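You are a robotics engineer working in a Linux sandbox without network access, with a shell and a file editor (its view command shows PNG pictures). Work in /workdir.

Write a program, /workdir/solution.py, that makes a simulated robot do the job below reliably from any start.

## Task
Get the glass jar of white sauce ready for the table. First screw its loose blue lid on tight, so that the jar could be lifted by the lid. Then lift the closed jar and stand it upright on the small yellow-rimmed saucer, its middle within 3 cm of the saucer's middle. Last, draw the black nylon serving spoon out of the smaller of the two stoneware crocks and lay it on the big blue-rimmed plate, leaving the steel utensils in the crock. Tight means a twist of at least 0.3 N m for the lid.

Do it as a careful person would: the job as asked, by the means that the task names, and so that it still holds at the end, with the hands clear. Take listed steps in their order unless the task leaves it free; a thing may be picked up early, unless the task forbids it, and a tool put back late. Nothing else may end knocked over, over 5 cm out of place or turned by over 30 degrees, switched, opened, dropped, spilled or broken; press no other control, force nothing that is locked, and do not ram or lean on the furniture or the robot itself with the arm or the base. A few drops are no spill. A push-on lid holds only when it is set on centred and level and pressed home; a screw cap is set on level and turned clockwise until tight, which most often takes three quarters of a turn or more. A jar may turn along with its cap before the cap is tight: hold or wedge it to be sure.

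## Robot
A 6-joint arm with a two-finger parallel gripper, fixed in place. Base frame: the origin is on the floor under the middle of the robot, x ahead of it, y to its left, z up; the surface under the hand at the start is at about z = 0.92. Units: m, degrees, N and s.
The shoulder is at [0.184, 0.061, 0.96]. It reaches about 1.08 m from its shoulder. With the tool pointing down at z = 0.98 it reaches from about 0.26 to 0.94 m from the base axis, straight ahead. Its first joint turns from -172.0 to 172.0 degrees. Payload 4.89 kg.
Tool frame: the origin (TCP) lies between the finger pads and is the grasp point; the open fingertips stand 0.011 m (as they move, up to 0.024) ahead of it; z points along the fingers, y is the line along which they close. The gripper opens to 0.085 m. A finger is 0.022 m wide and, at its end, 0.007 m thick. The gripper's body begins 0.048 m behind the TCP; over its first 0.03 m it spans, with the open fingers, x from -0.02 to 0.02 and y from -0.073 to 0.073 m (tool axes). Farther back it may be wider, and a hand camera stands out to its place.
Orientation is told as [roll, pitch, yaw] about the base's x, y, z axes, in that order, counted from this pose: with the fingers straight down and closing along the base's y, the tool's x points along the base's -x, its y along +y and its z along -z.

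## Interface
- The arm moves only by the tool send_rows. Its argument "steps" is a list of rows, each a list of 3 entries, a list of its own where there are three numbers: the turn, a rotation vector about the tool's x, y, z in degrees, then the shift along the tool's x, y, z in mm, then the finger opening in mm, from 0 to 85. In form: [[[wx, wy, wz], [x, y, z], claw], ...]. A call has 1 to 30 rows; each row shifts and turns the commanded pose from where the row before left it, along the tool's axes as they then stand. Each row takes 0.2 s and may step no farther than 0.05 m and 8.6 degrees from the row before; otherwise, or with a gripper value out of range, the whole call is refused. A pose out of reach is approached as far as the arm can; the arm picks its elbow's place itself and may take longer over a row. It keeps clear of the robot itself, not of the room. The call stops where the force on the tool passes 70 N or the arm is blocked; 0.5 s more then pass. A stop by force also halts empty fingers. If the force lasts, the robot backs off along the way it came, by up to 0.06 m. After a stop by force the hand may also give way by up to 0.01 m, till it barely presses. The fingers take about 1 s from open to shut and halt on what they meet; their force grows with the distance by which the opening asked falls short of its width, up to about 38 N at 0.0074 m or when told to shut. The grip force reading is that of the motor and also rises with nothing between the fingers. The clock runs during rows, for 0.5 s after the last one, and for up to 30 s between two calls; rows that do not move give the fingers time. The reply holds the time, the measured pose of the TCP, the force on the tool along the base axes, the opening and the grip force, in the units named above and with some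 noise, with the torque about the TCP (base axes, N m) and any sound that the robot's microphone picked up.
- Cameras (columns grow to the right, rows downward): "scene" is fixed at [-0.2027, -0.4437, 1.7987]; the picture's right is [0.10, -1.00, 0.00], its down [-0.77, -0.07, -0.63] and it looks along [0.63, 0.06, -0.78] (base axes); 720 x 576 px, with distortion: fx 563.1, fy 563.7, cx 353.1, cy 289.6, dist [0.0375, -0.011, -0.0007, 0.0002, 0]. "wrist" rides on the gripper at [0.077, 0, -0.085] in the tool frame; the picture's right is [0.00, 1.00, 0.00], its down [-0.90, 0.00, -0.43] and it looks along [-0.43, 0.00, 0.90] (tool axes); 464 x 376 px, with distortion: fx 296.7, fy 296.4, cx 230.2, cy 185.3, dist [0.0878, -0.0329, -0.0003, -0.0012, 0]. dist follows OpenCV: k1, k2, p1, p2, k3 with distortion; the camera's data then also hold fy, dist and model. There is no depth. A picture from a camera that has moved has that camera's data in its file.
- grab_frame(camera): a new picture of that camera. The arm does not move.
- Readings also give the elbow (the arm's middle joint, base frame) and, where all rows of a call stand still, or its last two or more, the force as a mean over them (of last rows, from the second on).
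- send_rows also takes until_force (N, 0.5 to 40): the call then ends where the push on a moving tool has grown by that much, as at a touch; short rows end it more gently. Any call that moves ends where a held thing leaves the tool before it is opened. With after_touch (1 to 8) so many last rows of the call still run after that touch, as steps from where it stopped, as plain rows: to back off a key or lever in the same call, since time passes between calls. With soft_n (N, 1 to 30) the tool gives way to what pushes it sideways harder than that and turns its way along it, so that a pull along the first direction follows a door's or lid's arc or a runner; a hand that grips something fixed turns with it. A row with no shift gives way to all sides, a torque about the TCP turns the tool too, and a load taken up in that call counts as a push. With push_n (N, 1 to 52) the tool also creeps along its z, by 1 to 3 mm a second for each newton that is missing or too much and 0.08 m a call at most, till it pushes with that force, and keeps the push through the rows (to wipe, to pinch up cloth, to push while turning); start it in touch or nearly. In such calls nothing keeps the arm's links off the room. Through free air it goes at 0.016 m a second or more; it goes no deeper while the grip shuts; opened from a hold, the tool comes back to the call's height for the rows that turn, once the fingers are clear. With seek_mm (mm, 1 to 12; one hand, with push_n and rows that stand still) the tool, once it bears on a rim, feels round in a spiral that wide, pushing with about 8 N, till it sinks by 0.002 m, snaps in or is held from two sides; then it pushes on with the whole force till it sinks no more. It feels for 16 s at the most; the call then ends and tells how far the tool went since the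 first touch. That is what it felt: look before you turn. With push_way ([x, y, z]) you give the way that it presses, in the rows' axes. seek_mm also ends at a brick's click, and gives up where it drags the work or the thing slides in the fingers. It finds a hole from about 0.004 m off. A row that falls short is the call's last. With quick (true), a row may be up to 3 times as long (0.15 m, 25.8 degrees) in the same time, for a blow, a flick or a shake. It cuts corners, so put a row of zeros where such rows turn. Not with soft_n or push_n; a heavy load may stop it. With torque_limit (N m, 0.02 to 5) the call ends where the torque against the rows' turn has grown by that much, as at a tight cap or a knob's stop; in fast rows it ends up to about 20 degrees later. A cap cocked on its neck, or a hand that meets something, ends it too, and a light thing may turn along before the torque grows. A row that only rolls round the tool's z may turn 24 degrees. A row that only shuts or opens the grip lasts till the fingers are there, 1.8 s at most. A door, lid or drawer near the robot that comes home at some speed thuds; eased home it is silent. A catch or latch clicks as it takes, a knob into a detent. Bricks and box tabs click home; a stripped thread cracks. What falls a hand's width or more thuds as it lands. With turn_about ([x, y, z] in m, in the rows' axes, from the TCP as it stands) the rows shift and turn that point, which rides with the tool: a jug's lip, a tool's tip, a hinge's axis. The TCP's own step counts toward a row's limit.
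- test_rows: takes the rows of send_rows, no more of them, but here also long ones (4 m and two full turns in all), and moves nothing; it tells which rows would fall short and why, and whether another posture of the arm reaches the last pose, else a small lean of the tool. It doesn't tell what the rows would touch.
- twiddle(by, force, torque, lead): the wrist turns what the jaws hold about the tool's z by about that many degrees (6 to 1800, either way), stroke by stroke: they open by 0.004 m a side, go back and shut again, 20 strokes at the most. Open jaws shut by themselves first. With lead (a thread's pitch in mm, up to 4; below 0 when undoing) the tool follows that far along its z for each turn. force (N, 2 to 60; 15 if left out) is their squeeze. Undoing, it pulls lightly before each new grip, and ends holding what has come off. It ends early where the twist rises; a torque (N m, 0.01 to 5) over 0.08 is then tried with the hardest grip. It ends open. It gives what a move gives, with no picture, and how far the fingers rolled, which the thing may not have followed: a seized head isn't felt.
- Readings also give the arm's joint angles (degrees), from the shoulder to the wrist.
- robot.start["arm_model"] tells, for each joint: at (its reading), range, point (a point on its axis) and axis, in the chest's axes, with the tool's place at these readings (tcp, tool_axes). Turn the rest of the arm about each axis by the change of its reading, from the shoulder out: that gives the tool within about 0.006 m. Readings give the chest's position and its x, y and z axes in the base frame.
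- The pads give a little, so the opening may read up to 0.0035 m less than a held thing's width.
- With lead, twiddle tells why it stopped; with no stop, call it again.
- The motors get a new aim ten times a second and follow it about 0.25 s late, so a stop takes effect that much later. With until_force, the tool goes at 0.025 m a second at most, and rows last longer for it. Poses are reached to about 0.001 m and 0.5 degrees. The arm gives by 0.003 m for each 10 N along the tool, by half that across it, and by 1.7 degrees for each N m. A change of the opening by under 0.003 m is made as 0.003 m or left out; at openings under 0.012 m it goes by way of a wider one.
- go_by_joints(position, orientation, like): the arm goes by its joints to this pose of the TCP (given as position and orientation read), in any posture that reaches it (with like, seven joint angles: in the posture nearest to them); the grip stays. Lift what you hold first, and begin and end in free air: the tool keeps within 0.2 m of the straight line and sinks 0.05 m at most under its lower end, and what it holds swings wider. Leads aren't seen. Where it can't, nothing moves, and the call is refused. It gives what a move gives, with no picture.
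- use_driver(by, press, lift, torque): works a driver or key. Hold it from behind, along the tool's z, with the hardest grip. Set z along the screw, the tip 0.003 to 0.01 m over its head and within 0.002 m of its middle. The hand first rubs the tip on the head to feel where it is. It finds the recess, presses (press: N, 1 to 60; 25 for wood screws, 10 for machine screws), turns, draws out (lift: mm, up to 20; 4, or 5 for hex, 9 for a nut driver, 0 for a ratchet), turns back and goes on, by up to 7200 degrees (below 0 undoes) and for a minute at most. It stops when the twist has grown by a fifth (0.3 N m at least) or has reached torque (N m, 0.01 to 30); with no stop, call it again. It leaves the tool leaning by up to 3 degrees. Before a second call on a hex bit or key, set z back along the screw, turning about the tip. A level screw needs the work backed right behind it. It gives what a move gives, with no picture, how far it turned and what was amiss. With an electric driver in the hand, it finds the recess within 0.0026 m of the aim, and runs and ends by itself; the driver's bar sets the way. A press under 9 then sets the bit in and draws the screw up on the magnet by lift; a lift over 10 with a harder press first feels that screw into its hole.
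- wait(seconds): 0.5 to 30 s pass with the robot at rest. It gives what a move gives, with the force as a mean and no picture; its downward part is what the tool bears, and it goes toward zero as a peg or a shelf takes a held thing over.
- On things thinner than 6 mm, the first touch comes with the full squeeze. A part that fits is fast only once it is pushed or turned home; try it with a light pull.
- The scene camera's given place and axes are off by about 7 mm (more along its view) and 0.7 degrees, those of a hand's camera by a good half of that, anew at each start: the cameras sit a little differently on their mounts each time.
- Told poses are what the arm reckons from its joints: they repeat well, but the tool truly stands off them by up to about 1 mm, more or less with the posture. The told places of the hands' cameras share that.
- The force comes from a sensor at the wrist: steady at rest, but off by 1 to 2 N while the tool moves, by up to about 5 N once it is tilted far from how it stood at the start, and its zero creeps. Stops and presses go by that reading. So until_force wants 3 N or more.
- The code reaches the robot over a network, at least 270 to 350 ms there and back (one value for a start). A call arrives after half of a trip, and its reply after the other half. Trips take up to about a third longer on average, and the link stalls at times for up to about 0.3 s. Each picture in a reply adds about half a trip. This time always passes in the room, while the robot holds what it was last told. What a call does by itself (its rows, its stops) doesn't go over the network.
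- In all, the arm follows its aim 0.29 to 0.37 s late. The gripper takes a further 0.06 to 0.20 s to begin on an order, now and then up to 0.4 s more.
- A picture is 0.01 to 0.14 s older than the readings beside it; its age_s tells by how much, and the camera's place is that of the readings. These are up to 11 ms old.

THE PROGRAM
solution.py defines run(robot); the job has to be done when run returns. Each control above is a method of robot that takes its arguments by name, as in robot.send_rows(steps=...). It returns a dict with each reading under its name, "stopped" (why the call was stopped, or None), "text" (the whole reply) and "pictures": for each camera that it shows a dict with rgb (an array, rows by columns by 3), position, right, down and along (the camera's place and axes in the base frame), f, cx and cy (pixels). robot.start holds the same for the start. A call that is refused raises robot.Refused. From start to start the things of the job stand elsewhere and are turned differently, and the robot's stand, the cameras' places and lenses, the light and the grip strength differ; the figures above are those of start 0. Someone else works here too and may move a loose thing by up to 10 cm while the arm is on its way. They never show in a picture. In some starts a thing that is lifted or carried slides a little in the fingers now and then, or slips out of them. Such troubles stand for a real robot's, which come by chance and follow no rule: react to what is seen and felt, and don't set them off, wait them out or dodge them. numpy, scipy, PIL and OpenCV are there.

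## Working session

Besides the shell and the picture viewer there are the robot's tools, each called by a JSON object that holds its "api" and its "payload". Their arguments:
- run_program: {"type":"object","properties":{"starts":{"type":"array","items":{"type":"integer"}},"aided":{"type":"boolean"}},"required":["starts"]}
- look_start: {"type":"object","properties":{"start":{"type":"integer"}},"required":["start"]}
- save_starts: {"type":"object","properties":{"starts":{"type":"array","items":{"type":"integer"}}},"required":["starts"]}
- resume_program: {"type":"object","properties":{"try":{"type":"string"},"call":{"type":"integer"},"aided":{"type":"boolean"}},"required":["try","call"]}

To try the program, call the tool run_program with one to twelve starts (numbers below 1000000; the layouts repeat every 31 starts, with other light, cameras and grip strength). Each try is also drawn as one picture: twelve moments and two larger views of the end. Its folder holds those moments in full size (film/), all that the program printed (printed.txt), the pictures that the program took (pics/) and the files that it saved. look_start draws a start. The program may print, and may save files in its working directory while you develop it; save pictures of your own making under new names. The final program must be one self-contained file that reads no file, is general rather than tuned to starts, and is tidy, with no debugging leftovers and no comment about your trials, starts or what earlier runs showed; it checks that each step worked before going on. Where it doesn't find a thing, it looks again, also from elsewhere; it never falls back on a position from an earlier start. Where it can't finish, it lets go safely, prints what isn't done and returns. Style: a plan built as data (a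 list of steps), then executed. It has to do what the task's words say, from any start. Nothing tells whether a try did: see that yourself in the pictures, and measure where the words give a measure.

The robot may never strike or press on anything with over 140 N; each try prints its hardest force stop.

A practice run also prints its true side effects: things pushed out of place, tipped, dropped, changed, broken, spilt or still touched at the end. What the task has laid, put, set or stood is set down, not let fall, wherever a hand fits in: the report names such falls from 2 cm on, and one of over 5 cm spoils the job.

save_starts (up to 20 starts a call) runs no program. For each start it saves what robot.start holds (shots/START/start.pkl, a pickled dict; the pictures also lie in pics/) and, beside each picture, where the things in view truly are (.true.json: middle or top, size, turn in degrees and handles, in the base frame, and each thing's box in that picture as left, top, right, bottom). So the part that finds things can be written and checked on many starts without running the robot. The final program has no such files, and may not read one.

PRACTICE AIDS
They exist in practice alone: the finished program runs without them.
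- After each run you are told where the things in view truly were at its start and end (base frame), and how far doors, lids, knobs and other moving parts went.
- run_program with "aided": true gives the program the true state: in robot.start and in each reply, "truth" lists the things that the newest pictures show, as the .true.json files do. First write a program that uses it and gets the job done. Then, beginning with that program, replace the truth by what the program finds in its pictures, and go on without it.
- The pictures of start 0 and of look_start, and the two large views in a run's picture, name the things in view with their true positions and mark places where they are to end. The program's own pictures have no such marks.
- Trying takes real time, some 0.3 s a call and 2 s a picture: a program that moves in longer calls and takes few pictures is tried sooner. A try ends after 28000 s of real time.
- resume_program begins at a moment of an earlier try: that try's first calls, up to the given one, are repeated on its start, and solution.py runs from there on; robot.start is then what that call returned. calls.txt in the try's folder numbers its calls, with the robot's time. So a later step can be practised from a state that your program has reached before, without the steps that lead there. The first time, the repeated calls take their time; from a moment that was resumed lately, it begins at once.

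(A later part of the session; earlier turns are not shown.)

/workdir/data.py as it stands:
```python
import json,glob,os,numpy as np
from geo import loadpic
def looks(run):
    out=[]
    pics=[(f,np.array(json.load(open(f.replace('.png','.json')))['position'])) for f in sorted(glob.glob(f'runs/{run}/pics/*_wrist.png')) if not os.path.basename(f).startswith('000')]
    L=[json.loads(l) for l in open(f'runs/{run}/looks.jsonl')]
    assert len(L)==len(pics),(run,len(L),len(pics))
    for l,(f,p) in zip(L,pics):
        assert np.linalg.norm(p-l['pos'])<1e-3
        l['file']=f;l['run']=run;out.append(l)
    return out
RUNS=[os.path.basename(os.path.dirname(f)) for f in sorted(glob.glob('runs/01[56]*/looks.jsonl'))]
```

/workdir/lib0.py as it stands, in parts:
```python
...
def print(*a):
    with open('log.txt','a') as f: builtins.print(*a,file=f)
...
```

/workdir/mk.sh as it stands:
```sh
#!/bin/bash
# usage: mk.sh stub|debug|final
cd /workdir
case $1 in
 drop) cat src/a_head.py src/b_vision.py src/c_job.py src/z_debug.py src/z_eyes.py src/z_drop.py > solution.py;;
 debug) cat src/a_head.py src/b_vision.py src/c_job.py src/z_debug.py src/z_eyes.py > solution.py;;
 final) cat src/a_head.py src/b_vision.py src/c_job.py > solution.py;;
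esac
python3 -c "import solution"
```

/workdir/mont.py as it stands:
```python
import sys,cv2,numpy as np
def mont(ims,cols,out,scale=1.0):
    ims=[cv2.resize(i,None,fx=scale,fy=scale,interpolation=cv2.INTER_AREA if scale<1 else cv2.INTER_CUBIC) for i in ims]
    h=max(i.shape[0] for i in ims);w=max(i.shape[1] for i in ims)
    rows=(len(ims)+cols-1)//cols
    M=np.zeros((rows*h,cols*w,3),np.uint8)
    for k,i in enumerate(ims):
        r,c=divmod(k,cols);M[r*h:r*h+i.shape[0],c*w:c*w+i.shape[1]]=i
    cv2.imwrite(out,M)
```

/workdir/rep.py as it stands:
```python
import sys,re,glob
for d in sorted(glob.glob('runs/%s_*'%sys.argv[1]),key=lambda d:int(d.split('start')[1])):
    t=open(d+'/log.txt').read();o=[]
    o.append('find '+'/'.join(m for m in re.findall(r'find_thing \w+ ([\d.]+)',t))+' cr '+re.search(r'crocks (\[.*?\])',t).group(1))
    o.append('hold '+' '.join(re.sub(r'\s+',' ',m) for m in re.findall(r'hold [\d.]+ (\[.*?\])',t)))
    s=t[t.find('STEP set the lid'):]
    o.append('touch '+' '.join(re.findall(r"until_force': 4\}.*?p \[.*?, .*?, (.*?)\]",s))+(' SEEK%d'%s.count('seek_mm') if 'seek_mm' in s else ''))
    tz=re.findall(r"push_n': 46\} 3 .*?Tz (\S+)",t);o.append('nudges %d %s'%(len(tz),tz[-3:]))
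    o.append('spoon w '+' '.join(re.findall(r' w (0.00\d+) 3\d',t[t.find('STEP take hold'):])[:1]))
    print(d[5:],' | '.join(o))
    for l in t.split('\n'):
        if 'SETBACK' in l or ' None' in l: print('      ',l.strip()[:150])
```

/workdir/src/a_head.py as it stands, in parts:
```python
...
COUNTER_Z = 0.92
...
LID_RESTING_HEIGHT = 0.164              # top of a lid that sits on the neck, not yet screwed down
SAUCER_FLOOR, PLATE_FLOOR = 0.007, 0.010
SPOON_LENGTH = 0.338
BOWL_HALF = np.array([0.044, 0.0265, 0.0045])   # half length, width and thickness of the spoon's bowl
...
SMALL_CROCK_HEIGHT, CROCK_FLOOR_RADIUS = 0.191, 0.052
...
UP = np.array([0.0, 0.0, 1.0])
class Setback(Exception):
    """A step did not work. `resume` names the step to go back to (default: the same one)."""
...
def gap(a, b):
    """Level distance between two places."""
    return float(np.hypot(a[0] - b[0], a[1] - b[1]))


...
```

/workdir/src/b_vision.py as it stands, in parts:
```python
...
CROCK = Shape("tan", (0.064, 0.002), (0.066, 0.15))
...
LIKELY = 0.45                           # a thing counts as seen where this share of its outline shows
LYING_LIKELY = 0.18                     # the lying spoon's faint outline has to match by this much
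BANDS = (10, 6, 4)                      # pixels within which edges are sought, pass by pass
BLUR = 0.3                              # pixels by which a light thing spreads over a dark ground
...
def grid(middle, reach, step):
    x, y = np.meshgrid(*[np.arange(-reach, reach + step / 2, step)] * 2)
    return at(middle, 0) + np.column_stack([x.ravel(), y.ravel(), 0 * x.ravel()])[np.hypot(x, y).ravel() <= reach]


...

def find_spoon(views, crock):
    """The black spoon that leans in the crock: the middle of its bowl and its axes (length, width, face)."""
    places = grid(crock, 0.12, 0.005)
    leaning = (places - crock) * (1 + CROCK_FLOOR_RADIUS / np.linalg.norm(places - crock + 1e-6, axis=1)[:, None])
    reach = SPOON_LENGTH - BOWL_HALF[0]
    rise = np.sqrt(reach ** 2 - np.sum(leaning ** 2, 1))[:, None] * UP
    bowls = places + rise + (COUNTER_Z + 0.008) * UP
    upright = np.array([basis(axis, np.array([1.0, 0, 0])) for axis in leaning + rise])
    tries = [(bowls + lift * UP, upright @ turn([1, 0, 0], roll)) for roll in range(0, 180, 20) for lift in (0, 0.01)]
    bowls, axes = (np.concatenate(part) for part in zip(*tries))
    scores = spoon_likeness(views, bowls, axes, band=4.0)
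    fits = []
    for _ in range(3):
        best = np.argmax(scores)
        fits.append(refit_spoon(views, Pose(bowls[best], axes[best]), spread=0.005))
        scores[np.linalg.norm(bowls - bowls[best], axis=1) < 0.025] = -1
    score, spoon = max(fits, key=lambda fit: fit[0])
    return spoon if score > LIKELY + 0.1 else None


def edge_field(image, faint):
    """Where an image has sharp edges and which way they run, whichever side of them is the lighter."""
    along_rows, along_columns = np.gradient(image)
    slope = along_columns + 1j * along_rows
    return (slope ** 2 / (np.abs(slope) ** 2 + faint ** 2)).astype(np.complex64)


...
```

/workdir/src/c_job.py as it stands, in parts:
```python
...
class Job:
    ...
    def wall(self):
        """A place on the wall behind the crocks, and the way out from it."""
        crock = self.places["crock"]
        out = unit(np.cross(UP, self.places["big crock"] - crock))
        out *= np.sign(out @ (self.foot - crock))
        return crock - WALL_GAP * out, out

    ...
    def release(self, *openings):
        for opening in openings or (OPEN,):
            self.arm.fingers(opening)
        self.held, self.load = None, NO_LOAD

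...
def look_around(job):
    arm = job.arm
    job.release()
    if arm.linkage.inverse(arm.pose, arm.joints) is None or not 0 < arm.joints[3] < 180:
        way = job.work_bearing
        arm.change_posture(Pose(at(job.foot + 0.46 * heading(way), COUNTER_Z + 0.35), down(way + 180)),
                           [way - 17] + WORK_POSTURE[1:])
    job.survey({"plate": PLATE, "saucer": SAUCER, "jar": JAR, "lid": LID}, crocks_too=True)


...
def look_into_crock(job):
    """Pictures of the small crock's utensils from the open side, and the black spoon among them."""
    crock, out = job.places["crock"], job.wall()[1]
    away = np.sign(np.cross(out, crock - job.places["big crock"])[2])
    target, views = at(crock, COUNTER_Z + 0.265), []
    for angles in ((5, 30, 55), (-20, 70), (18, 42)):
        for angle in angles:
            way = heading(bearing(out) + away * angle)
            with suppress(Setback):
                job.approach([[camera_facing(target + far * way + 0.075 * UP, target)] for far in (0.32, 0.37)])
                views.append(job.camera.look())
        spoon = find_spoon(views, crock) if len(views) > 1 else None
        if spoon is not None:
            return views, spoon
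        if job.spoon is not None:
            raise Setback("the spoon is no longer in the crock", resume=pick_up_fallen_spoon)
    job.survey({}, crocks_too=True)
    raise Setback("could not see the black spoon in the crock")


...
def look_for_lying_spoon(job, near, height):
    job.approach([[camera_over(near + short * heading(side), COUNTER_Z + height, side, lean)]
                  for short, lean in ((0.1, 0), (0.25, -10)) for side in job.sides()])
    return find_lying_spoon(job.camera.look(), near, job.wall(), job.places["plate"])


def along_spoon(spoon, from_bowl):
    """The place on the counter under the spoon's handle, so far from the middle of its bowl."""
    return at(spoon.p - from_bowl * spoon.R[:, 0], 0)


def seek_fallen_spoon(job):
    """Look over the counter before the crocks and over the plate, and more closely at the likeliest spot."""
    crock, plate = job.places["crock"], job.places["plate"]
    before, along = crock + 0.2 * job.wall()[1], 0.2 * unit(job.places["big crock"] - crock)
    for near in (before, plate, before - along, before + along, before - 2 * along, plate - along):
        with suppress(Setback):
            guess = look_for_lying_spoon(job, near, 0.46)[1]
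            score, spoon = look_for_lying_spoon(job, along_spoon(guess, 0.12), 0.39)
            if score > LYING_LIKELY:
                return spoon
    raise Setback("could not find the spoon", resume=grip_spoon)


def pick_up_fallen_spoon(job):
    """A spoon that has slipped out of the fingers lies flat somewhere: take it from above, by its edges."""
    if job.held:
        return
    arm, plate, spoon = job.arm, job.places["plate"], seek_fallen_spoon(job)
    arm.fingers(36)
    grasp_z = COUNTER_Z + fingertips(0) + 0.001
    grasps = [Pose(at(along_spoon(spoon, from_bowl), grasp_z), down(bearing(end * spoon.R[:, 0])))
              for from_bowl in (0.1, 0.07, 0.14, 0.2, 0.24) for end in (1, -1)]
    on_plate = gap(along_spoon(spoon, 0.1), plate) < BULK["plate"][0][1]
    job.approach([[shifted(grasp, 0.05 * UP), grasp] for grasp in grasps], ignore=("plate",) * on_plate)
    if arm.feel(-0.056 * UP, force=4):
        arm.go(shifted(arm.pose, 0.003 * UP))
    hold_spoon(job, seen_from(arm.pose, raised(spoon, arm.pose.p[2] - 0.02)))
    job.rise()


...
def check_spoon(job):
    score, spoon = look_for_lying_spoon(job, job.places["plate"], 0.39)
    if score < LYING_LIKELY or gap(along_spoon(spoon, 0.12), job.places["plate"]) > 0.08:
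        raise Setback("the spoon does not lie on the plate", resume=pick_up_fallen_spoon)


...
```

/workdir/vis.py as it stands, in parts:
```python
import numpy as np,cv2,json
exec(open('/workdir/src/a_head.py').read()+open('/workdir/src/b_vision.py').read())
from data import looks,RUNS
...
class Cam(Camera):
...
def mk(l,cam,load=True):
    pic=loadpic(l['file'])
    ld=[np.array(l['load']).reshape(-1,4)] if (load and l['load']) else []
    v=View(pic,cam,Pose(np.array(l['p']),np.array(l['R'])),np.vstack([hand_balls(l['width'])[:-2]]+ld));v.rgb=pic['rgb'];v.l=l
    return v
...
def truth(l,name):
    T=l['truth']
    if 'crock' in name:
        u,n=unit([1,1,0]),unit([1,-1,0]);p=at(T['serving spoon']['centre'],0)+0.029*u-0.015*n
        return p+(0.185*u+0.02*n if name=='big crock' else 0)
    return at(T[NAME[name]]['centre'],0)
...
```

View /tmp/m.png

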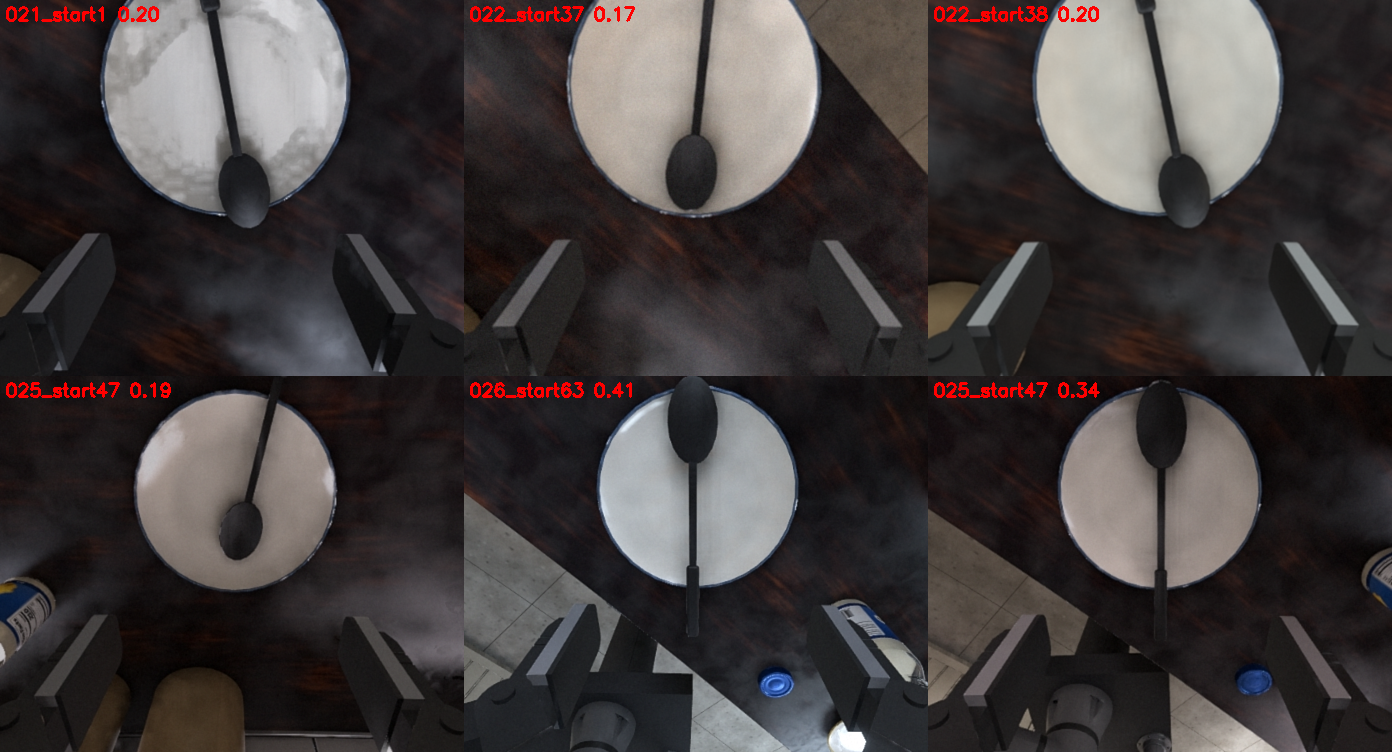

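```bash
cd /workdir && cp -r src src_bak2 && python3 - <<'E'
import re
def sub(f,a,b):
    s=open(f).read();assert s.count(a)==1,(f,a,s.count(a));open(f,'w').write(s.replace(a,b))
V,J,H='src/b_vision.py','src/c_job.py','src/a_head.py'
sub(V,'''LYING_LIKELY = 0.18                     # the lying spoon's faint outline has to match by this much
''','''LYING_SURE, LYING_LIKELY, LYING_FAINT = 0.22, 0.16, 0.1         # how well the lying spoon's outline matches
''')
sub(V,'''def find_spoon(views, crock):
    """The black spoon that leans in the crock: the middle of its bowl and its axes (length, width, face)."""
    places = grid(crock, 0.12, 0.005)
    leaning = (places - crock) * (1 + CROCK_FLOOR_RADIUS / np.linalg.norm(places - crock + 1e-6, axis=1)[:, None])
    reach = SPOON_LENGTH - BOWL_HALF[0]
    rise = np.sqrt(reach ** 2 - np.sum(leaning ** 2, 1))[:, None] * UP
    bowls = places + rise + (COUNTER_Z + 0.008) * UP
''','''def find_spoon(views, crock, reach):
    """The black spoon that leans in the crock: the middle of its bowl and its axes (length, width, face).

    The bowl is sought within `reach` of the crock's axis. The farther out it hangs over the rim,
    the higher the handle's end bears on the opposite wall.
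    """
    places = grid(crock, reach, 0.005)
    span = np.linalg.norm(places - crock, axis=1)[:, None] + CROCK_FLOOR_RADIUS
    leaning = (places - crock) * span / np.maximum(span - CROCK_FLOOR_RADIUS, 1e-6)
    rise = np.sqrt((SPOON_LENGTH - BOWL_HALF[0]) ** 2 - span ** 2) * UP
    end_z = np.maximum(0.008, SMALL_CROCK_HEIGHT - rise[:, 2:] * (CROCK_FLOOR_RADIUS + CROCK.upper[0]) / span)
    bowls = places + rise + (COUNTER_Z + end_z) * UP
''')
sub(J,"spoon = find_spoon(views, crock) if len(views) > 1 else None","spoon = find_spoon(views, crock, 0.12 if job.spoon is None else 0.19) if len(views) > 1 else None")
sub(J,"for short, lean in ((0.1, 0), (0.25, -10))","for short, lean in ((0.13, 0), (0.25, -10))")
sub(J,'''    for near in (before, plate, before - along, before + along, before - 2 * along, plate - along):
        with suppress(Setback):
            guess = look_for_lying_spoon(job, near, 0.46)[1]
            score, spoon = look_for_lying_spoon(job, along_spoon(guess, 0.12), 0.39)
            if score > LYING_LIKELY:
                return spoon
    raise Setback("could not find the spoon", resume=grip_spoon)
''','''    best, spoon = 0.0, None
    for near in (before, plate, before - along, before + along, before - 2 * along, plate - along):
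        with suppress(Setback):
            guess = look_for_lying_spoon(job, near, 0.46)[1]
            best, spoon = max((best, spoon), look_for_lying_spoon(job, along_spoon(guess, 0.12), 0.39),
                              key=lambda find: find[0])
        if best > LYING_SURE:
            break
    if best < LYING_LIKELY:
        raise Setback("could not find the spoon", resume=grip_spoon)
    return spoon
''')
sub(J,'''        return
    arm, plate, spoon = job.arm,''','''        return
    job.release()
    arm, plate, spoon = job.arm,''')
sub(J,"if score < LYING_LIKELY or gap(along","if score < LYING_FAINT or gap(along")
sub(H,"SAUCER_FLOOR, PLATE_FLOOR = 0.007, 0.010\n","PLATE_FLOOR = 0.010\n")
E
cat > t18.py <<'E'
from vis import *
import glob,os,time
for run in ['026_start45','026_start49','026_start43','026_start50','025_start44','025_start45','025_start46']:
    L=looks(run);cr=truth(L[0],'crock');grp=[];groups=[]
    for l in L:
        if 'look_into_crock' in l['stack']: grp.append(l)
        elif grp: groups.append(grp);grp=[]
    if grp: groups.append(grp)
    for g in groups[:3]:
        c=Cam();c.mount=np.array(g[0]['mount']);vs=[mk(l,c) for l in g[:3]];t=g[0]['truth']['serving spoon']
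        for reach in (0.12,0.19):
            t0=time.time();sp=find_spoon(vs,cr,reach)
            print(run,len(g),reach,'none' if sp is None else ((sp.p-0.125*sp.R[:,0]).round(3),sp.R[:,0].round(2)),t['centre'],t['tilt'],'%.1fs'%(time.time()-t0))
E
python3 t18.py
```

```text
026_start45 3 0.12 (array([ 0.646, -0.661,  1.075]), array([-0.28, -0.36,  0.89])) [0.649, -0.661, 1.077] 62 1.0s
026_start45 3 0.19 (array([ 0.646, -0.661,  1.075]), array([-0.28, -0.36,  0.89])) [0.649, -0.661, 1.077] 62 2.1s
026_start45 3 0.12 none [0.573, -0.668, 1.174] 53 1.0s
026_start45 3 0.19 none [0.573, -0.668, 1.174] 53 2.0s
026_start45 3 0.12 none [0.573, -0.668, 1.174] 53 1.0s
026_start45 3 0.19 none [0.573, -0.668, 1.174] 53 2.2s
026_start49 3 0.12 (array([ 0.685, -0.626,  1.074]), array([-0.3 , -0.34,  0.89])) [0.685, -0.626, 1.077] 62 1.0s
026_start49 3 0.19 (array([ 0.685, -0.626,  1.074]), array([-0.3 , -0.34,  0.89])) [0.685, -0.626, 1.077] 62 2.1s
026_start49 3 0.12 none [0.564, -0.694, 0.924] 0 1.0s
026_start49 3 0.19 none [0.564, -0.694, 0.924] 0 2.2s
026_start49 3 0.12 none [0.564, -0.694, 0.924] 0 1.0s
026_start49 3 0.19 none [0.564, -0.694, 0.924] 0 2.1s
026_start43 3 0.12 (array([ 0.651, -0.666,  1.074]), array([-0.33, -0.31,  0.89])) [0.649, -0.661, 1.077] 62 1.1s
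026_start43 3 0.19 (array([ 0.651, -0.666,  1.074]), array([-0.33, -0.31,  0.89])) [0.649, -0.661, 1.077] 62 2.4s
026_start50 3 0.12 (array([ 0.614, -0.626,  1.075]), array([-0.3 , -0.34,  0.89])) [0.614, -0.626, 1.077] 62 1.1s
026_start50 3 0.19 (array([ 0.614, -0.626,  1.075]), array([-0.3 , -0.34,  0.89])) [0.614, -0.626, 1.077] 62 2.1s
026_start50 3 0.12 (array([ 0.618, -0.63 ,  1.078]), array([-0.3 , -0.34,  0.89])) [0.616, -0.628, 1.077] 62 1.0s
026_start50 3 0.19 (array([ 0.618, -0.63 ,  1.078]), array([-0.3 , -0.34,  0.89])) [0.616, -0.628, 1.077] 62 2.1s
```

```bash
cd /workdir && python3 - <<'E'
s=open('src/b_vision.py').read();o=open('src_bak2/b_vision.py').read()
a,b='def find_spoon(','def edge_field('
s=s[:s.index(a)]+o[o.index(a):o.index(b)]+s[s.index(b):]
open('src/b_vision.py','w').write(s)
j=open('src/c_job.py').read().replace("find_spoon(views, crock, 0.12 if job.spoon is None else 0.19)","find_spoon(views, crock)");open('src/c_job.py','w').write(j)
E
./mk.sh debug && echo ok
```

```text
ok
```

{"api": "run_program", "payload": {"starts": [31,32,35,40,64,65,66,67,68,69,70,71], "aided": true}}

```text
start 31: the program ran to its end; ended at 437 s after 275 calls; force stops 0; side effects: none; picture: runs/027_start31/film.png
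truly, at the start (base frame, m): jar of pasta sauce middle [0.452, -0.564, 0.999], turned 55.0 degrees; saucer middle [0.288, -0.747, 0.929], turned -70.0 degrees; serving spoon middle [0.614, -0.696, 1.077], turned -130.0 degrees; dinner plate middle [0.471, -0.221, 0.932], turned -176.0 degrees; lid middle [0.185, -0.452, 0.927], turned 135.0 degrees
truly, at the end (base frame, m): jar of pasta sauce middle [0.29, -0.748, 1.006], turned -22.0 degrees; saucer middle [0.288, -0.747, 0.929], turned -70.0 degrees; serving spoon middle [0.418, -0.209, 0.946], turned -20.0 degrees; dinner plate middle [0.471, -0.221, 0.932], turned -176.0 degrees
truly, parts that move: hot tap turns from 0 (shut) to 80 (open) degrees: 0 at the start, 0 to 0 on the way, 0 at the end
Done: the closed jar stands on the saucer and the black spoon lies on the plate.

start 32: the program ran to its end; ended at 303 s after 180 calls; force stops 0; side effects: none; picture: runs/027_start32/film.png
truly, at the start (base frame, m): jar of pasta sauce middle [0.487, -0.445, 0.999], turned 16.0 degrees; saucer middle [0.231, -0.539, 0.929], turned -92.0 degrees; serving spoon middle [0.685, -0.696, 1.077], turned -130.0 degrees; dinner plate middle [0.669, -0.208, 0.932], turned 135.0 degrees; lid middle [0.351, -0.356, 0.927], turned 135.0 degrees
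truly, at the end (base frame, m): serving spoon middle [0.636, -0.206, 0.948], turned -3.0 degrees; dinner plate middle [0.669, -0.208, 0.932], turned 135.0 degrees; spatula middle [0.855, -0.519, 1.069], turned 29.0 degrees
Done: the closed jar stands on the saucer and the black spoon lies on the plate.

start 35: the program ran to its end; ended at 304 s after 207 calls; force stops 0; side effects: none; picture: runs/027_start35/film.png
truly, at the start (base frame, m): jar of pasta sauce middle [0.371, -0.627, 0.999], turned -21.0 degrees; saucer middle [0.258, -0.781, 0.929], turned -124.0 degrees; serving spoon middle [0.685, -0.696, 1.077], turned -130.0 degrees; dinner plate middle [0.506, -0.397, 0.932], turned 62.0 degrees
truly, at the end (base frame, m): jar of pasta sauce middle [0.258, -0.782, 1.006], turned -47.0 degrees; saucer middle [0.258, -0.781, 0.929], turned -124.0 degrees; serving spoon middle [0.492, -0.373, 0.948], turned -57.0 degrees; dinner plate middle [0.506, -0.397, 0.932], turned 62.0 degrees; slotted turner middle [0.671, -0.646, 1.073], turned 116.0 degrees; serving spoon middle [0.718, -0.655, 1.064], turned -1.0 degrees; slotted turner middle [0.814, -0.582, 1.092], turned -150.0 degrees; small stoneware crock middle [0.694, -0.666, 1.016], turned 135.0 degrees; spatula middle [0.855, -0.519, 1.07], turned 29.0 degrees
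truly, parts that move: blind cord pull turns from -1 (shut) to 40 (open) degrees: 0 at the start, 0 to 0 on the way, 0 at the end; hot tap turns from 0 (shut) to 80 (open) degrees: 0 at the start, 0 to 0 on the way, 0 at the end; tap spout turns from -45 (shut) to 45 (open) degrees: 0 at the start, 0 to 0 on the way, 0 at the end
Done: the closed jar stands on the saucer and the black spoon lies on the plate.

start 40: the program ran to its end; ended at 305 s after 176 calls; force stops 0; side effects: none; picture: runs/027_start40/film.png
truly, at the start (base frame, m): jar of pasta sauce middle [0.508, -0.392, 0.999], turned 2.0 degrees; saucer middle [0.095, -0.531, 0.929], turned -87.0 degrees; serving spoon middle [0.649, -0.661, 1.077], turned -130.0 degrees; dinner plate middle [0.61, -0.197, 0.932], turned 135.0 degrees; lid middle [0.291, -0.345, 0.927], turned 135.0 degrees
truly, at the end (base frame, m): jar of pasta sauce middle [0.096, -0.531, 1.006], turned -56.0 degrees; saucer middle [0.095, -0.531, 0.929], turned -87.0 degrees; serving spoon middle [0.581, -0.172, 0.948], turned -22.0 degrees; dinner plate middle [0.61, -0.197, 0.932], turned 135.0 degrees; spatula middle [0.82, -0.484, 1.07], turned 29.0 degrees
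Done: the closed jar stands on the saucer and the black spoon lies on the plate.

start 64: the program ran to its end; ended at 333 s after 217 calls; force stops 0; side effects: none; picture: runs/027_start64/film.png
truly, at the start (base frame, m): jar of pasta sauce middle [0.401, -0.542, 0.999], turned -15.0 degrees; saucer middle [0.162, -0.757, 0.93], turned 136.0 degrees; serving spoon middle [0.649, -0.661, 1.077], turned -130.0 degrees; dinner plate middle [0.508, -0.233, 0.932], turned -21.0 degrees; lid middle [0.156, -0.48, 0.927], turned 135.0 degrees
truly, at the end (base frame, m): jar of pasta sauce middle [0.162, -0.759, 1.007], turned -53.0 degrees; saucer middle [0.162, -0.757, 0.93], turned 136.0 degrees; serving spoon middle [0.477, -0.226, 0.948], turned -22.0 degrees; dinner plate middle [0.508, -0.233, 0.932], turned -21.0 degrees; slotted turner middle [0.635, -0.611, 1.074], turned 115.0 degrees
truly, parts that move: sink-side top drawer slides from 0 (shut) to 420 (open) mm: 0 at the start, 0 to 0 on the way, 0 at the end; blind cord pull turns from -1 (shut) to 40 (open) degrees: 0 at the start, 0 to 0 on the way, 0 at the end; hot tap turns from 0 (shut) to 80 (open) degrees: 0 at the start, 0 to 0 on the way, 0 at the end; tap spout turns from -45 (shut) to 45 (open) degrees: 0 at the start, 0 to 0 on the way, 0 at the end
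set the lid on the jar: the lid sits on the jar's rim
Done: the closed jar stands on the saucer and the black spoon lies on the plate.

start 65: the program ran to its end; ended at 310 s after 170 calls; force stops 0; side effects: none; picture: runs/027_start65/film.png
truly, at the start (base frame, m): jar of pasta sauce middle [0.333, -0.466, 0.999], turned -122.0 degrees; saucer middle [0.132, -0.674, 0.929], turned 73.0 degrees; serving spoon middle [0.614, -0.626, 1.077], turned -130.0 degrees; dinner plate middle [0.518, -0.199, 0.932], turned 51.0 degrees; lid middle [0.225, -0.341, 0.927], turned 135.0 degrees
truly, at the end (base frame, m): jar of pasta sauce middle [0.132, -0.674, 1.006], turned -162.0 degrees; saucer middle [0.132, -0.674, 0.929], turned 73.0 degrees; serving spoon middle [0.492, -0.182, 0.948], turned -29.0 degrees; dinner plate middle [0.518, -0.199, 0.932], turned 51.0 degrees; spatula middle [0.784, -0.449, 1.07], turned 29.0 degrees; slotted turner middle [0.6, -0.576, 1.073], turned 116.0 degrees
truly, parts that move: sink-side top drawer slides from 0 (shut) to 420 (open) mm: 0 at the start, 0 to 0 on the way, 0 at the end; blind cord pull turns from -1 (shut) to 40 (open) degrees: 0 at the start, 0 to 0 on the way, 0 at the end
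Done: the closed jar stands on the saucer and the black spoon lies on the plate.

start 66: the program ran to its end; ended at 395 s after 237 calls; force stops 0; side effects: none; picture: runs/027_start66/film.png
truly, at the start (base frame, m): jar of pasta sauce middle [0.371, -0.627, 0.999], turned -21.0 degrees; saucer middle [0.258, -0.781, 0.929], turned -124.0 degrees; serving spoon middle [0.685, -0.696, 1.077], turned -130.0 degrees; dinner plate middle [0.506, -0.397, 0.932], turned 62.0 degrees
truly, at the end (base frame, m): jar of pasta sauce middle [0.257, -0.782, 1.006], turned -48.0 degrees; saucer middle [0.258, -0.781, 0.929], turned -124.0 degrees; serving spoon middle [0.492, -0.369, 0.948], turned -56.0 degrees; dinner plate middle [0.506, -0.397, 0.932], turned 62.0 degrees; slotted turner middle [0.671, -0.646, 1.073], turned 116.0 degrees; serving spoon middle [0.717, -0.654, 1.064], turned 0.0 degrees; slotted turner middle [0.813, -0.581, 1.092], turned -150.0 degrees; small stoneware crock middle [0.694, -0.666, 1.016], turned 135.0 degrees; spatula middle [0.855, -0.519, 1.07], turned 29.0 degrees
truly, parts that move: sink-side top drawer slides from 0 (shut) to 420 (open) mm: 0 at the start, 0 to 0 on the way, 0 at the end; blind cord pull turns from -1 (shut) to 40 (open) degrees: 0 at the start, 0 to 0 on the way, 0 at the end
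lift the jar: the held thing slipped out of the fingers
stand the jar on the saucer: the held thing slipped out of the fingers
Done: the closed jar stands on the saucer and the black spoon lies on the plate.

start 67: the program ran to its end; ended at 309 s after 193 calls; force stops 0; side effects: none; picture: runs/027_start67/film.png
truly, at the start (base frame, m): jar of pasta sauce middle [0.485, -0.597, 0.999], turned 127.0 degrees; saucer middle [0.236, -0.683, 0.929], turned 176.0 degrees; serving spoon middle [0.685, -0.696, 1.077], turned -130.0 degrees; dinner plate middle [0.591, -0.27, 0.932], turned -164.0 degrees; lid middle [0.257, -0.45, 0.927], turned 135.0 degrees
truly, at the end (base frame, m): serving spoon middle [0.569, -0.239, 0.948], turned -29.0 degrees; dinner plate middle [0.591, -0.27, 0.932], turned -164.0 degrees; spatula middle [0.855, -0.519, 1.069], turned 29.0 degrees
truly, parts that move: hot tap turns from 0 (shut) to 80 (open) degrees: 0 at the start, 0 to 0 on the way, 0 at the end
Done: the closed jar stands on the saucer and the black spoon lies on the plate.

start 68: the program ran to its end; ended at 584 s after 333 calls; force stops 0; side effects: none; picture: runs/027_start68/film.png
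truly, at the start (base frame, m): jar of pasta sauce middle [0.453, -0.373, 0.999], turned -92.0 degrees; saucer middle [0.185, -0.516, 0.929], turned -62.0 degrees; serving spoon middle [0.685, -0.626, 1.077], turned -130.0 degrees; dinner plate middle [0.544, -0.137, 0.932], turned 133.0 degrees; lid middle [0.277, -0.359, 0.927], turned 135.0 degrees
truly, at the end (base frame, m): jar of pasta sauce middle [0.185, -0.515, 1.006], turned -139.0 degrees; saucer middle [0.185, -0.516, 0.929], turned -62.0 degrees; serving spoon middle [0.507, -0.127, 0.947], turned -16.0 degrees; dinner plate middle [0.544, -0.137, 0.932], turned 133.0 degrees; spatula middle [0.855, -0.449, 1.069], turned 29.0 degrees; slotted turner middle [0.813, -0.51, 1.092], turned -150.0 degrees; slotted turner middle [0.671, -0.575, 1.073], turned 116.0 degrees
truly, parts that move: sink-side top drawer slides from 0 (shut) to 420 (open) mm: 0 at the start, 0 to 0 on the way, 0 at the end; hot tap turns from 0 (shut) to 80 (open) degrees: 0 at the start, 0 to 0 on the way, 0 at the end; tap spout turns from -45 (shut) to 45 (open) degrees: 0 at the start, 0 to 0 on the way, 0 at the end
check the spoon on the plate: the spoon does not lie on the plate
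have the spoon in the hand: could not find the spoon
take hold of the black spoon: the spoon is no longer in the crock
have the spoon in the hand: could not find the spoon
take hold of the black spoon: the spoon is no longer in the crock
Done: the closed jar stands on the saucer and the black spoon lies on the plate.

start 69: the program ran to its end; ended at 578 s after 344 calls; force stops 0; side effects: none; picture: runs/027_start69/film.png
truly, at the start (base frame, m): jar of pasta sauce middle [0.418, -0.441, 0.999], turned 106.0 degrees; saucer middle [0.392, -0.617, 0.929], turned 49.0 degrees; serving spoon middle [0.649, -0.59, 1.077], turned -130.0 degrees; dinner plate middle [0.643, -0.092, 0.932], turned 135.0 degrees; lid middle [0.325, -0.24, 0.927], turned 135.0 degrees
truly, at the end (base frame, m): jar of pasta sauce middle [0.394, -0.618, 1.006], turned 78.0 degrees; saucer middle [0.392, -0.617, 0.929], turned 49.0 degrees; serving spoon middle [0.606, -0.078, 0.948], turned -13.0 degrees; dinner plate middle [0.643, -0.092, 0.932], turned 135.0 degrees; spatula middle [0.82, -0.413, 1.069], turned 29.0 degrees
truly, parts that move: sink-side top drawer slides from 0 (shut) to 420 (open) mm: 0 at the start, 0 to 0 on the way, 0 at the end
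pick up the lid: the held thing slipped out of the fingers
set the lid on the jar: the held thing slipped out of the fingers
have the lid lie top up: the lid is not where it was
lift the jar: the held thing slipped out of the fingers
Done: the closed jar stands on the saucer and the black spoon lies on the plate.

start 70: the program ran to its end; ended at 294 s after 192 calls; force stops 0; side effects: none; picture: runs/027_start70/film.png
truly, at the start (base frame, m): jar of pasta sauce middle [0.317, -0.489, 0.999], turned 5.0 degrees; saucer middle [0.048, -0.564, 0.929], turned -95.0 degrees; serving spoon middle [0.614, -0.626, 1.077], turned -130.0 degrees; dinner plate middle [0.576, -0.16, 0.932], turned 135.0 degrees; lid middle [0.257, -0.308, 0.927], turned 135.0 degrees
truly, at the end (base frame, m): jar of pasta sauce middle [0.046, -0.567, 1.006], turned -53.0 degrees; saucer middle [0.048, -0.564, 0.929], turned -95.0 degrees; serving spoon middle [0.545, -0.141, 0.948], turned -21.0 degrees; dinner plate middle [0.576, -0.16, 0.932], turned 135.0 degrees; spatula middle [0.785, -0.449, 1.07], turned 29.0 degrees; slotted turner middle [0.741, -0.508, 1.092], turned -152.0 degrees
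truly, parts that move: blind cord pull turns from -1 (shut) to 40 (open) degrees: 0 at the start, 0 to 0 on the way, 0 at the end
Done: the closed jar stands on the saucer and the black spoon lies on the plate.

start 71: the program ran to its end; ended at 286 s after 176 calls; force stops 0; side effects: none; picture: runs/027_start71/film.png
truly, at the start (base frame, m): jar of pasta sauce middle [0.508, -0.392, 0.999], turned 3.0 degrees; saucer middle [0.095, -0.531, 0.929], turned -87.0 degrees; serving spoon middle [0.649, -0.661, 1.077], turned -130.0 degrees; dinner plate middle [0.61, -0.197, 0.932], turned 135.0 degrees; lid middle [0.291, -0.345, 0.927], turned 135.0 degrees
truly, at the end (base frame, m): saucer middle [0.095, -0.531, 0.929], turned -87.0 degrees; serving spoon middle [0.577, -0.182, 0.948], turned -26.0 degrees; dinner plate middle [0.61, -0.196, 0.932], turned 135.0 degrees; spatula middle [0.82, -0.484, 1.069], turned 29.0 degrees
Done: the closed jar stands on the saucer and the black spoon lies on the plate.
```

```bash
cd /workdir && python3 rep.py 027 | cut -c1-260; grep -h "lying" runs/027*/log.txt | cut -c1-110
```

```text
027_start31 find 0.77/0.61/0.81/0.79 cr [0.64 0.67] | hold [-0. 1.1 7.3] [-0.2 0.6 0.9] | touch 1.0852 | nudges 22 ['0.48', '0.52', '0.53'] | spoon w 
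027_start32 find 0.83/0.88/0.94/0.84 cr [0.67 0.62] | hold [ 0.2 -0.9 7.6] [ 0.2 -1. 8.3] | touch 1.0922 | nudges 20 ['0.36', '0.54', '0.6'] | spoon w 
027_start35 find 0.83/0.76/0.67/0.91 cr [0.64 0.6 ] | hold [-0.3 0.2 7.4] [-0.3 -0.4 7.7] | touch 1.0917 | nudges 19 ['0.33', '0.57', '0.69'] | spoon w 
027_start40 find 0.78/0.87/0.90/0.85 cr [0.62 0.63] | hold [-0.7 1.1 7.6] [-0.6 1.4 8.5] | touch 1.092 | nudges 19 ['0.28', '0.56', '0.53'] | spoon w 0.0044
027_start64 find 0.81/0.72/0.70/0.81 cr [0.65 0.64] | hold [ 1.6 -1.1 4.2] [ 0.1 -0.8 6.4] [-4.1 -0.9 12.7] [-4.5 -1.2 12.9] | touch 1.0993 1.0993 1.0918 1.0992 1.0991 1.099 1.0991 1.0982 | nudges 19 ['0.25', '0.42', '0.45'] | spoon w 0.0027
       SETBACK Setback("the lid sits on the jar's rim")
027_start65 find 0.89/0.51/0.67/0.71/0.75 cr [0.65 0.57] | hold [-0.5 -0.5 8. ] [-0.5 -1. 7.8] | touch 1.0922 | nudges 19 ['0.34', '0.49', '0.53'] | spoon w 
       find_thing SAUCER 0.51 None
027_start66 find 0.90/0.71/0.56/0.86/0.59 cr [0.7  0.64] | hold [-0.1 -0.4 7.8] [-0.6 -1. 8. ] | touch 1.0916 | nudges 19 ['0.11', '0.49', '0.51'] | spoon w 
       find_thing JAR 0.56 None
       SETBACK Setback('the held thing slipped out of the fingers')
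       SETBACK Setback('the held thing slipped out of the fingers')
027_start67 find 0.83/0.70/0.83/0.88 cr [0.68 0.64] | hold [0.6 0.7 6.8] [0.7 1.2 6.7] | touch 1.0916 | nudges 19 ['0.35', '0.53', '0.48'] | spoon w 
027_start68 find 0.85/0.86/0.91/0.81 cr [0.69 0.61] | hold [-0.5 0.1 6.8] [-0.6 -0.4 7.1] | touch 1.0912 0.9505 | nudges 19 ['0.31', '0.49', '0.49'] | spoon w 0.0044
       SETBACK Setback('the spoon does not lie on the plate')
       SETBACK Setback('could not find the spoon')
       SETBACK Setback('the spoon is no longer in the crock')
       SETBACK Setback('could not find the spoon')
       SETBACK Setback('the spoon is no longer in the crock')
027_start69 find 0.89/0.60/0.70/0.81/0.71/0.55/0.84 cr [0.7  0.56] | hold [ 0.6 -1. 6.8] [ 0.5 -1.6 7.3] | touch 0.9409 1.0917 | nudges 19 ['0.33', '0.52', '0.59'] | spoon w 
       find_thing SAUCER 0.60 None
       SETBACK Setback('the held thing slipped out of the fingers')
       SETBACK Setback('the held thing slipped out of the fingers')
       locate LID 0.06 None
       locate LID 0.00 None
       locate LID 0.07 None
       locate LID 0.06 None
       locate LID 0.08 None
       SETBACK Setback('the lid is not where it was')
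       find_thing LID 0.55 None
       SETBACK Setback('the held thing slipped out of the fingers')
027_start70 find 0.77/0.86/0.84/0.81 cr [0.69 0.63] | hold [ 0.8 -1.1 7.9] [ 0.4 -1.1 8.5] | touch 1.092 | nudges 20 ['0.21', '0.55', '0.7'] | spoon w 0.0043
027_start71 find 0.79/0.86/0.91/0.80 cr [0.64 0.57] | hold [-0.5 -0.9 8.1] [-0.4 -0.7 8. ] | touch 1.0919 | nudges 19 ['0.33', '0.52', '0.57'] | spoon w 
  look ['look_for_lying_spoon', 'check_spoon', 'g']
      lying 0.12 [ 0.42 -0.21] 0.946 -22 err 2 -2 [0.418, -0.209, 0.946]
  look ['look_for_lying_spoon', 'check_spoon', 'g']
      lying 0.35 [ 0.637 -0.207] 0.946 -4 err 1 -1 [0.636, -0.206, 0.948]
  look ['look_for_lying_spoon', 'check_spoon', 'g']
      lying 0.34 [ 0.492 -0.374] 0.946 -58 err 1 -1 [0.492, -0.373, 0.948]
  look ['look_for_lying_spoon', 'check_spoon', 'g']
      lying 0.29 [ 0.582 -0.17 ] 0.946 -22 err 2 -0 [0.581, -0.172, 0.948]
  look ['look_for_lying_spoon', 'check_spoon', 'g']
      lying 0.28 [ 0.481 -0.227] 0.946 -22 err 4 -0 [0.477, -0.226, 0.948]
  look ['look_for_lying_spoon', 'check_spoon', 'g']
      lying 0.27 [ 0.492 -0.182] 0.946 -28 err 1 1 [0.492, -0.182, 0.948]
  look ['look_for_lying_spoon', 'check_spoon', 'g']
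      lying 0.35 [ 0.493 -0.369] 0.946 -56 err 1 0 [0.492, -0.369, 0.948]
  look ['look_for_lying_spoon', 'check_spoon', 'g']
      lying 0.29 [ 0.569 -0.241] 0.946 -30 err 2 -1 [0.569, -0.239, 0.948]
  look ['look_for_lying_spoon', 'check_spoon', 'g']
      lying 0.14 [ 0.66  -0.209] 0.926 -138 err 171 -126 [0.508, -0.13, 0.947]
  look ['look_for_lying_spoon', 'seek_fallen_spoon', 'pick_up_fallen_spoon']
      lying 0.16 [ 0.511 -0.132] 0.946 -12 err 4 -0 [0.508, -0.13, 0.947]
  look ['look_for_lying_spoon', 'seek_fallen_spoon', 'pick_up_fallen_spoon']
      lying 0.15 [ 0.66  -0.207] 0.926 -138 err 170 -126 [0.508, -0.13, 0.947]
  look ['look_for_lying_spoon', 'seek_fallen_spoon', 'pick_up_fallen_spoon']
      lying 0.14 [ 0.658 -0.211] 0.926 -138 err 170 -126 [0.508, -0.13, 0.947]
  look ['look_for_lying_spoon', 'seek_fallen_spoon', 'pick_up_fallen_spoon']
      lying 0.13 [ 0.658 -0.202] 0.926 -134 err 167 -122 [0.508, -0.13, 0.947]
  look ['look_for_lying_spoon', 'seek_fallen_spoon', 'pick_up_fallen_spoon']
      lying 0.14 [ 0.519 -0.288] 0.926 42 err 159 54 [0.508, -0.13, 0.947]
  look ['look_for_lying_spoon', 'seek_fallen_spoon', 'pick_up_fallen_spoon']
      lying 0.14 [ 0.513 -0.133] 0.946 -12 err 6 -0 [0.508, -0.13, 0.947]
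  look ['look_for_lying_spoon', 'seek_fallen_spoon', 'pick_up_fallen_spoon']
      lying 0.14 [ 0.71  -0.163] 0.926 -130 err 205 -118 [0.508, -0.13, 0.947]
  look ['look_for_lying_spoon', 'seek_fallen_spoon', 'pick_up_fallen_spoon']
      lying 0.13 [ 0.657 -0.207] 0.926 -136 err 168 -124 [0.508, -0.13, 0.947]
  look ['look_for_lying_spoon', 'seek_fallen_spoon', 'pick_up_fallen_spoon']
      lying 0.13 [ 0.18 -0.82] 0.926 -52 err 764 -40 [0.508, -0.13, 0.947]
  look ['look_for_lying_spoon', 'seek_fallen_spoon', 'pick_up_fallen_spoon']
      lying 0.14 [ 0.197 -0.846] 0.926 -44 err 781 -32 [0.508, -0.13, 0.947]
  look ['look_for_lying_spoon', 'seek_fallen_spoon', 'pick_up_fallen_spoon']
      lying 0.14 [ 0.512 -0.131] 0.946 -12 err 4 -0 [0.508, -0.13, 0.947]
  look ['look_for_lying_spoon', 'seek_fallen_spoon', 'pick_up_fallen_spoon']
      lying 0.16 [ 0.513 -0.132] 0.946 -12 err 5 -0 [0.508, -0.13, 0.947]
  look ['look_for_lying_spoon', 'seek_fallen_spoon', 'pick_up_fallen_spoon']
      lying 0.16 [ 0.511 -0.132] 0.946 -12 err 4 -0 [0.508, -0.13, 0.947]
  look ['look_for_lying_spoon', 'seek_fallen_spoon', 'pick_up_fallen_spoon']
      lying 0.15 [ 0.66  -0.209] 0.926 -138 err 171 -126 [0.508, -0.13, 0.947]
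  look ['look_for_lying_spoon', 'seek_fallen_spoon', 'pick_up_fallen_spoon']
      lying 0.15 [ 0.662 -0.207] 0.926 -138 err 172 -126 [0.508, -0.13, 0.947]
  look ['look_for_lying_spoon', 'seek_fallen_spoon', 'pick_up_fallen_spoon']
      lying 0.13 [ 0.658 -0.2  ] 0.926 -134 err 166 -122 [0.508, -0.13, 0.947]
  look ['look_for_lying_spoon', 'seek_fallen_spoon', 'pick_up_fallen_spoon']
      lying 0.16 [ 0.519 -0.288] 0.926 42 err 159 54 [0.508, -0.13, 0.947]
  look ['look_for_lying_spoon', 'seek_fallen_spoon', 'pick_up_fallen_spoon']
      lying 0.15 [ 0.513 -0.133] 0.946 -12 err 6 -0 [0.508, -0.13, 0.947]
  look ['look_for_lying_spoon', 'seek_fallen_spoon', 'pick_up_fallen_spoon']
      lying 0.13 [ 0.71  -0.163] 0.926 -130 err 205 -118 [0.508, -0.13, 0.947]
  look ['look_for_lying_spoon', 'seek_fallen_spoon', 'pick_up_fallen_spoon']
      lying 0.13 [ 0.665 -0.209] 0.926 -138 err 176 -126 [0.508, -0.13, 0.947]
  look ['look_for_lying_spoon', 'seek_fallen_spoon', 'pick_up_fallen_spoon']
      lying 0.12 [ 0.308 -0.912] 0.926 144 err 807 156 [0.508, -0.13, 0.947]
  look ['look_for_lying_spoon', 'seek_fallen_spoon', 'pick_up_fallen_spoon']
      lying 0.12 [ 0.14  -1.013] 0.926 52 err 957 64 [0.508, -0.13, 0.947]
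  look ['look_for_lying_spoon', 'seek_fallen_spoon', 'pick_up_fallen_spoon']
      lying 0.15 [ 0.514 -0.131] 0.946 -12 err 6 -0 [0.508, -0.13, 0.947]
  look ['look_for_lying_spoon', 'seek_fallen_spoon', 'pick_up_fallen_spoon']
      lying 0.16 [ 0.513 -0.132] 0.946 -12 err 5 -0 [0.508, -0.13, 0.947]
  look ['look_for_lying_spoon', 'seek_fallen_spoon', 'pick_up_fallen_spoon']
      lying 0.16 [ 0.513 -0.132] 0.946 -12 err 5 -0 [0.508, -0.13, 0.947]
  look ['look_for_lying_spoon', 'seek_fallen_spoon', 'pick_up_fallen_spoon']
      lying 0.14 [ 0.65  -0.215] 0.926 -140 err 166 -128 [0.508, -0.13, 0.947]
  look ['look_for_lying_spoon', 'seek_fallen_spoon', 'pick_up_fallen_spoon']
      lying 0.15 [ 0.652 -0.213] 0.926 -140 err 166 -128 [0.508, -0.13, 0.947]
  look ['look_for_lying_spoon', 'seek_fallen_spoon', 'pick_up_fallen_spoon']
      lying 0.13 [ 0.514 -0.134] 0.946 -12 err 7 -0 [0.508, -0.13, 0.947]
  look ['look_for_lying_spoon', 'seek_fallen_spoon', 'pick_up_fallen_spoon']
      lying 0.14 [ 0.513 -0.292] 0.926 42 err 162 54 [0.508, -0.13, 0.947]
  look ['look_for_lying_spoon', 'seek_fallen_spoon', 'pick_up_fallen_spoon']
      lying 0.15 [ 0.513 -0.133] 0.946 -12 err 6 -0 [0.508, -0.13, 0.947]
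  look ['look_for_lying_spoon', 'seek_fallen_spoon', 'pick_up_fallen_spoon']
      lying 0.15 [ 1.004 -0.423] 0.926 -138 err 576 -126 [0.508, -0.13, 0.947]
  look ['look_for_lying_spoon', 'seek_fallen_spoon', 'pick_up_fallen_spoon']
      lying 0.13 [ 0.246 -0.876] 0.926 -48 err 791 -36 [0.508, -0.13, 0.947]
  look ['look_for_lying_spoon', 'seek_fallen_spoon', 'pick_up_fallen_spoon']
      lying 0.14 [ 0.357 -0.916] 0.926 48 err 800 60 [0.508, -0.13, 0.947]
  look ['look_for_lying_spoon', 'seek_fallen_spoon', 'pick_up_fallen_spoon']
      lying 0.15 [ 0.514 -0.131] 0.946 -12 err 6 -0 [0.508, -0.13, 0.947]
  look ['look_for_lying_spoon', 'seek_fallen_spoon', 'pick_up_fallen_spoon']
      lying 0.16 [ 0.515 -0.132] 0.946 -12 err 7 -0 [0.508, -0.13, 0.947]
  look ['look_for_lying_spoon', 'check_spoon', 'g']
      lying 0.12 [ 0.513 -0.131] 0.946 -16 err 7 0 [0.507, -0.127, 0.947]
  look ['look_for_lying_spoon', 'check_spoon', 'g']
      lying 0.32 [ 0.609 -0.08 ] 0.946 -12 err 4 1 [0.606, -0.078, 0.948]
  look ['look_for_lying_spoon', 'check_spoon', 'g']
      lying 0.29 [ 0.545 -0.142] 0.946 -22 err 1 -1 [0.545, -0.141, 0.948]
  look ['look_for_lying_spoon', 'check_spoon', 'g']
      lying 0.33 [ 0.576 -0.182] 0.946 -26 err 1 -0 [0.577, -0.182, 0.948]
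```

```bash
cd /workdir && cat > mlook.py <<'E'
import sys,cv2
from data import looks
from mont import mont
run,key=sys.argv[1],sys.argv[2];a=int(sys.argv[3]) if len(sys.argv)>3 else 0;n=int(sys.argv[4]) if len(sys.argv)>4 else 6
L=[l for l in looks(run) if any(k in l['stack'] for k in key.split(','))][a:a+n];ims=[]
for l in L:
    im=cv2.imread(l['file']);cv2.putText(im,l['file'].split('/')[-1][:3]+' '+l['stack'][1],(5,20),0,0.6,(0,0,255),2);ims.append(im)
mont(ims,3,'/tmp/m.png')
E
python3 mlook.py 027_start68 look_for_lying_spoon 0 6
```

```text
(no output)
```

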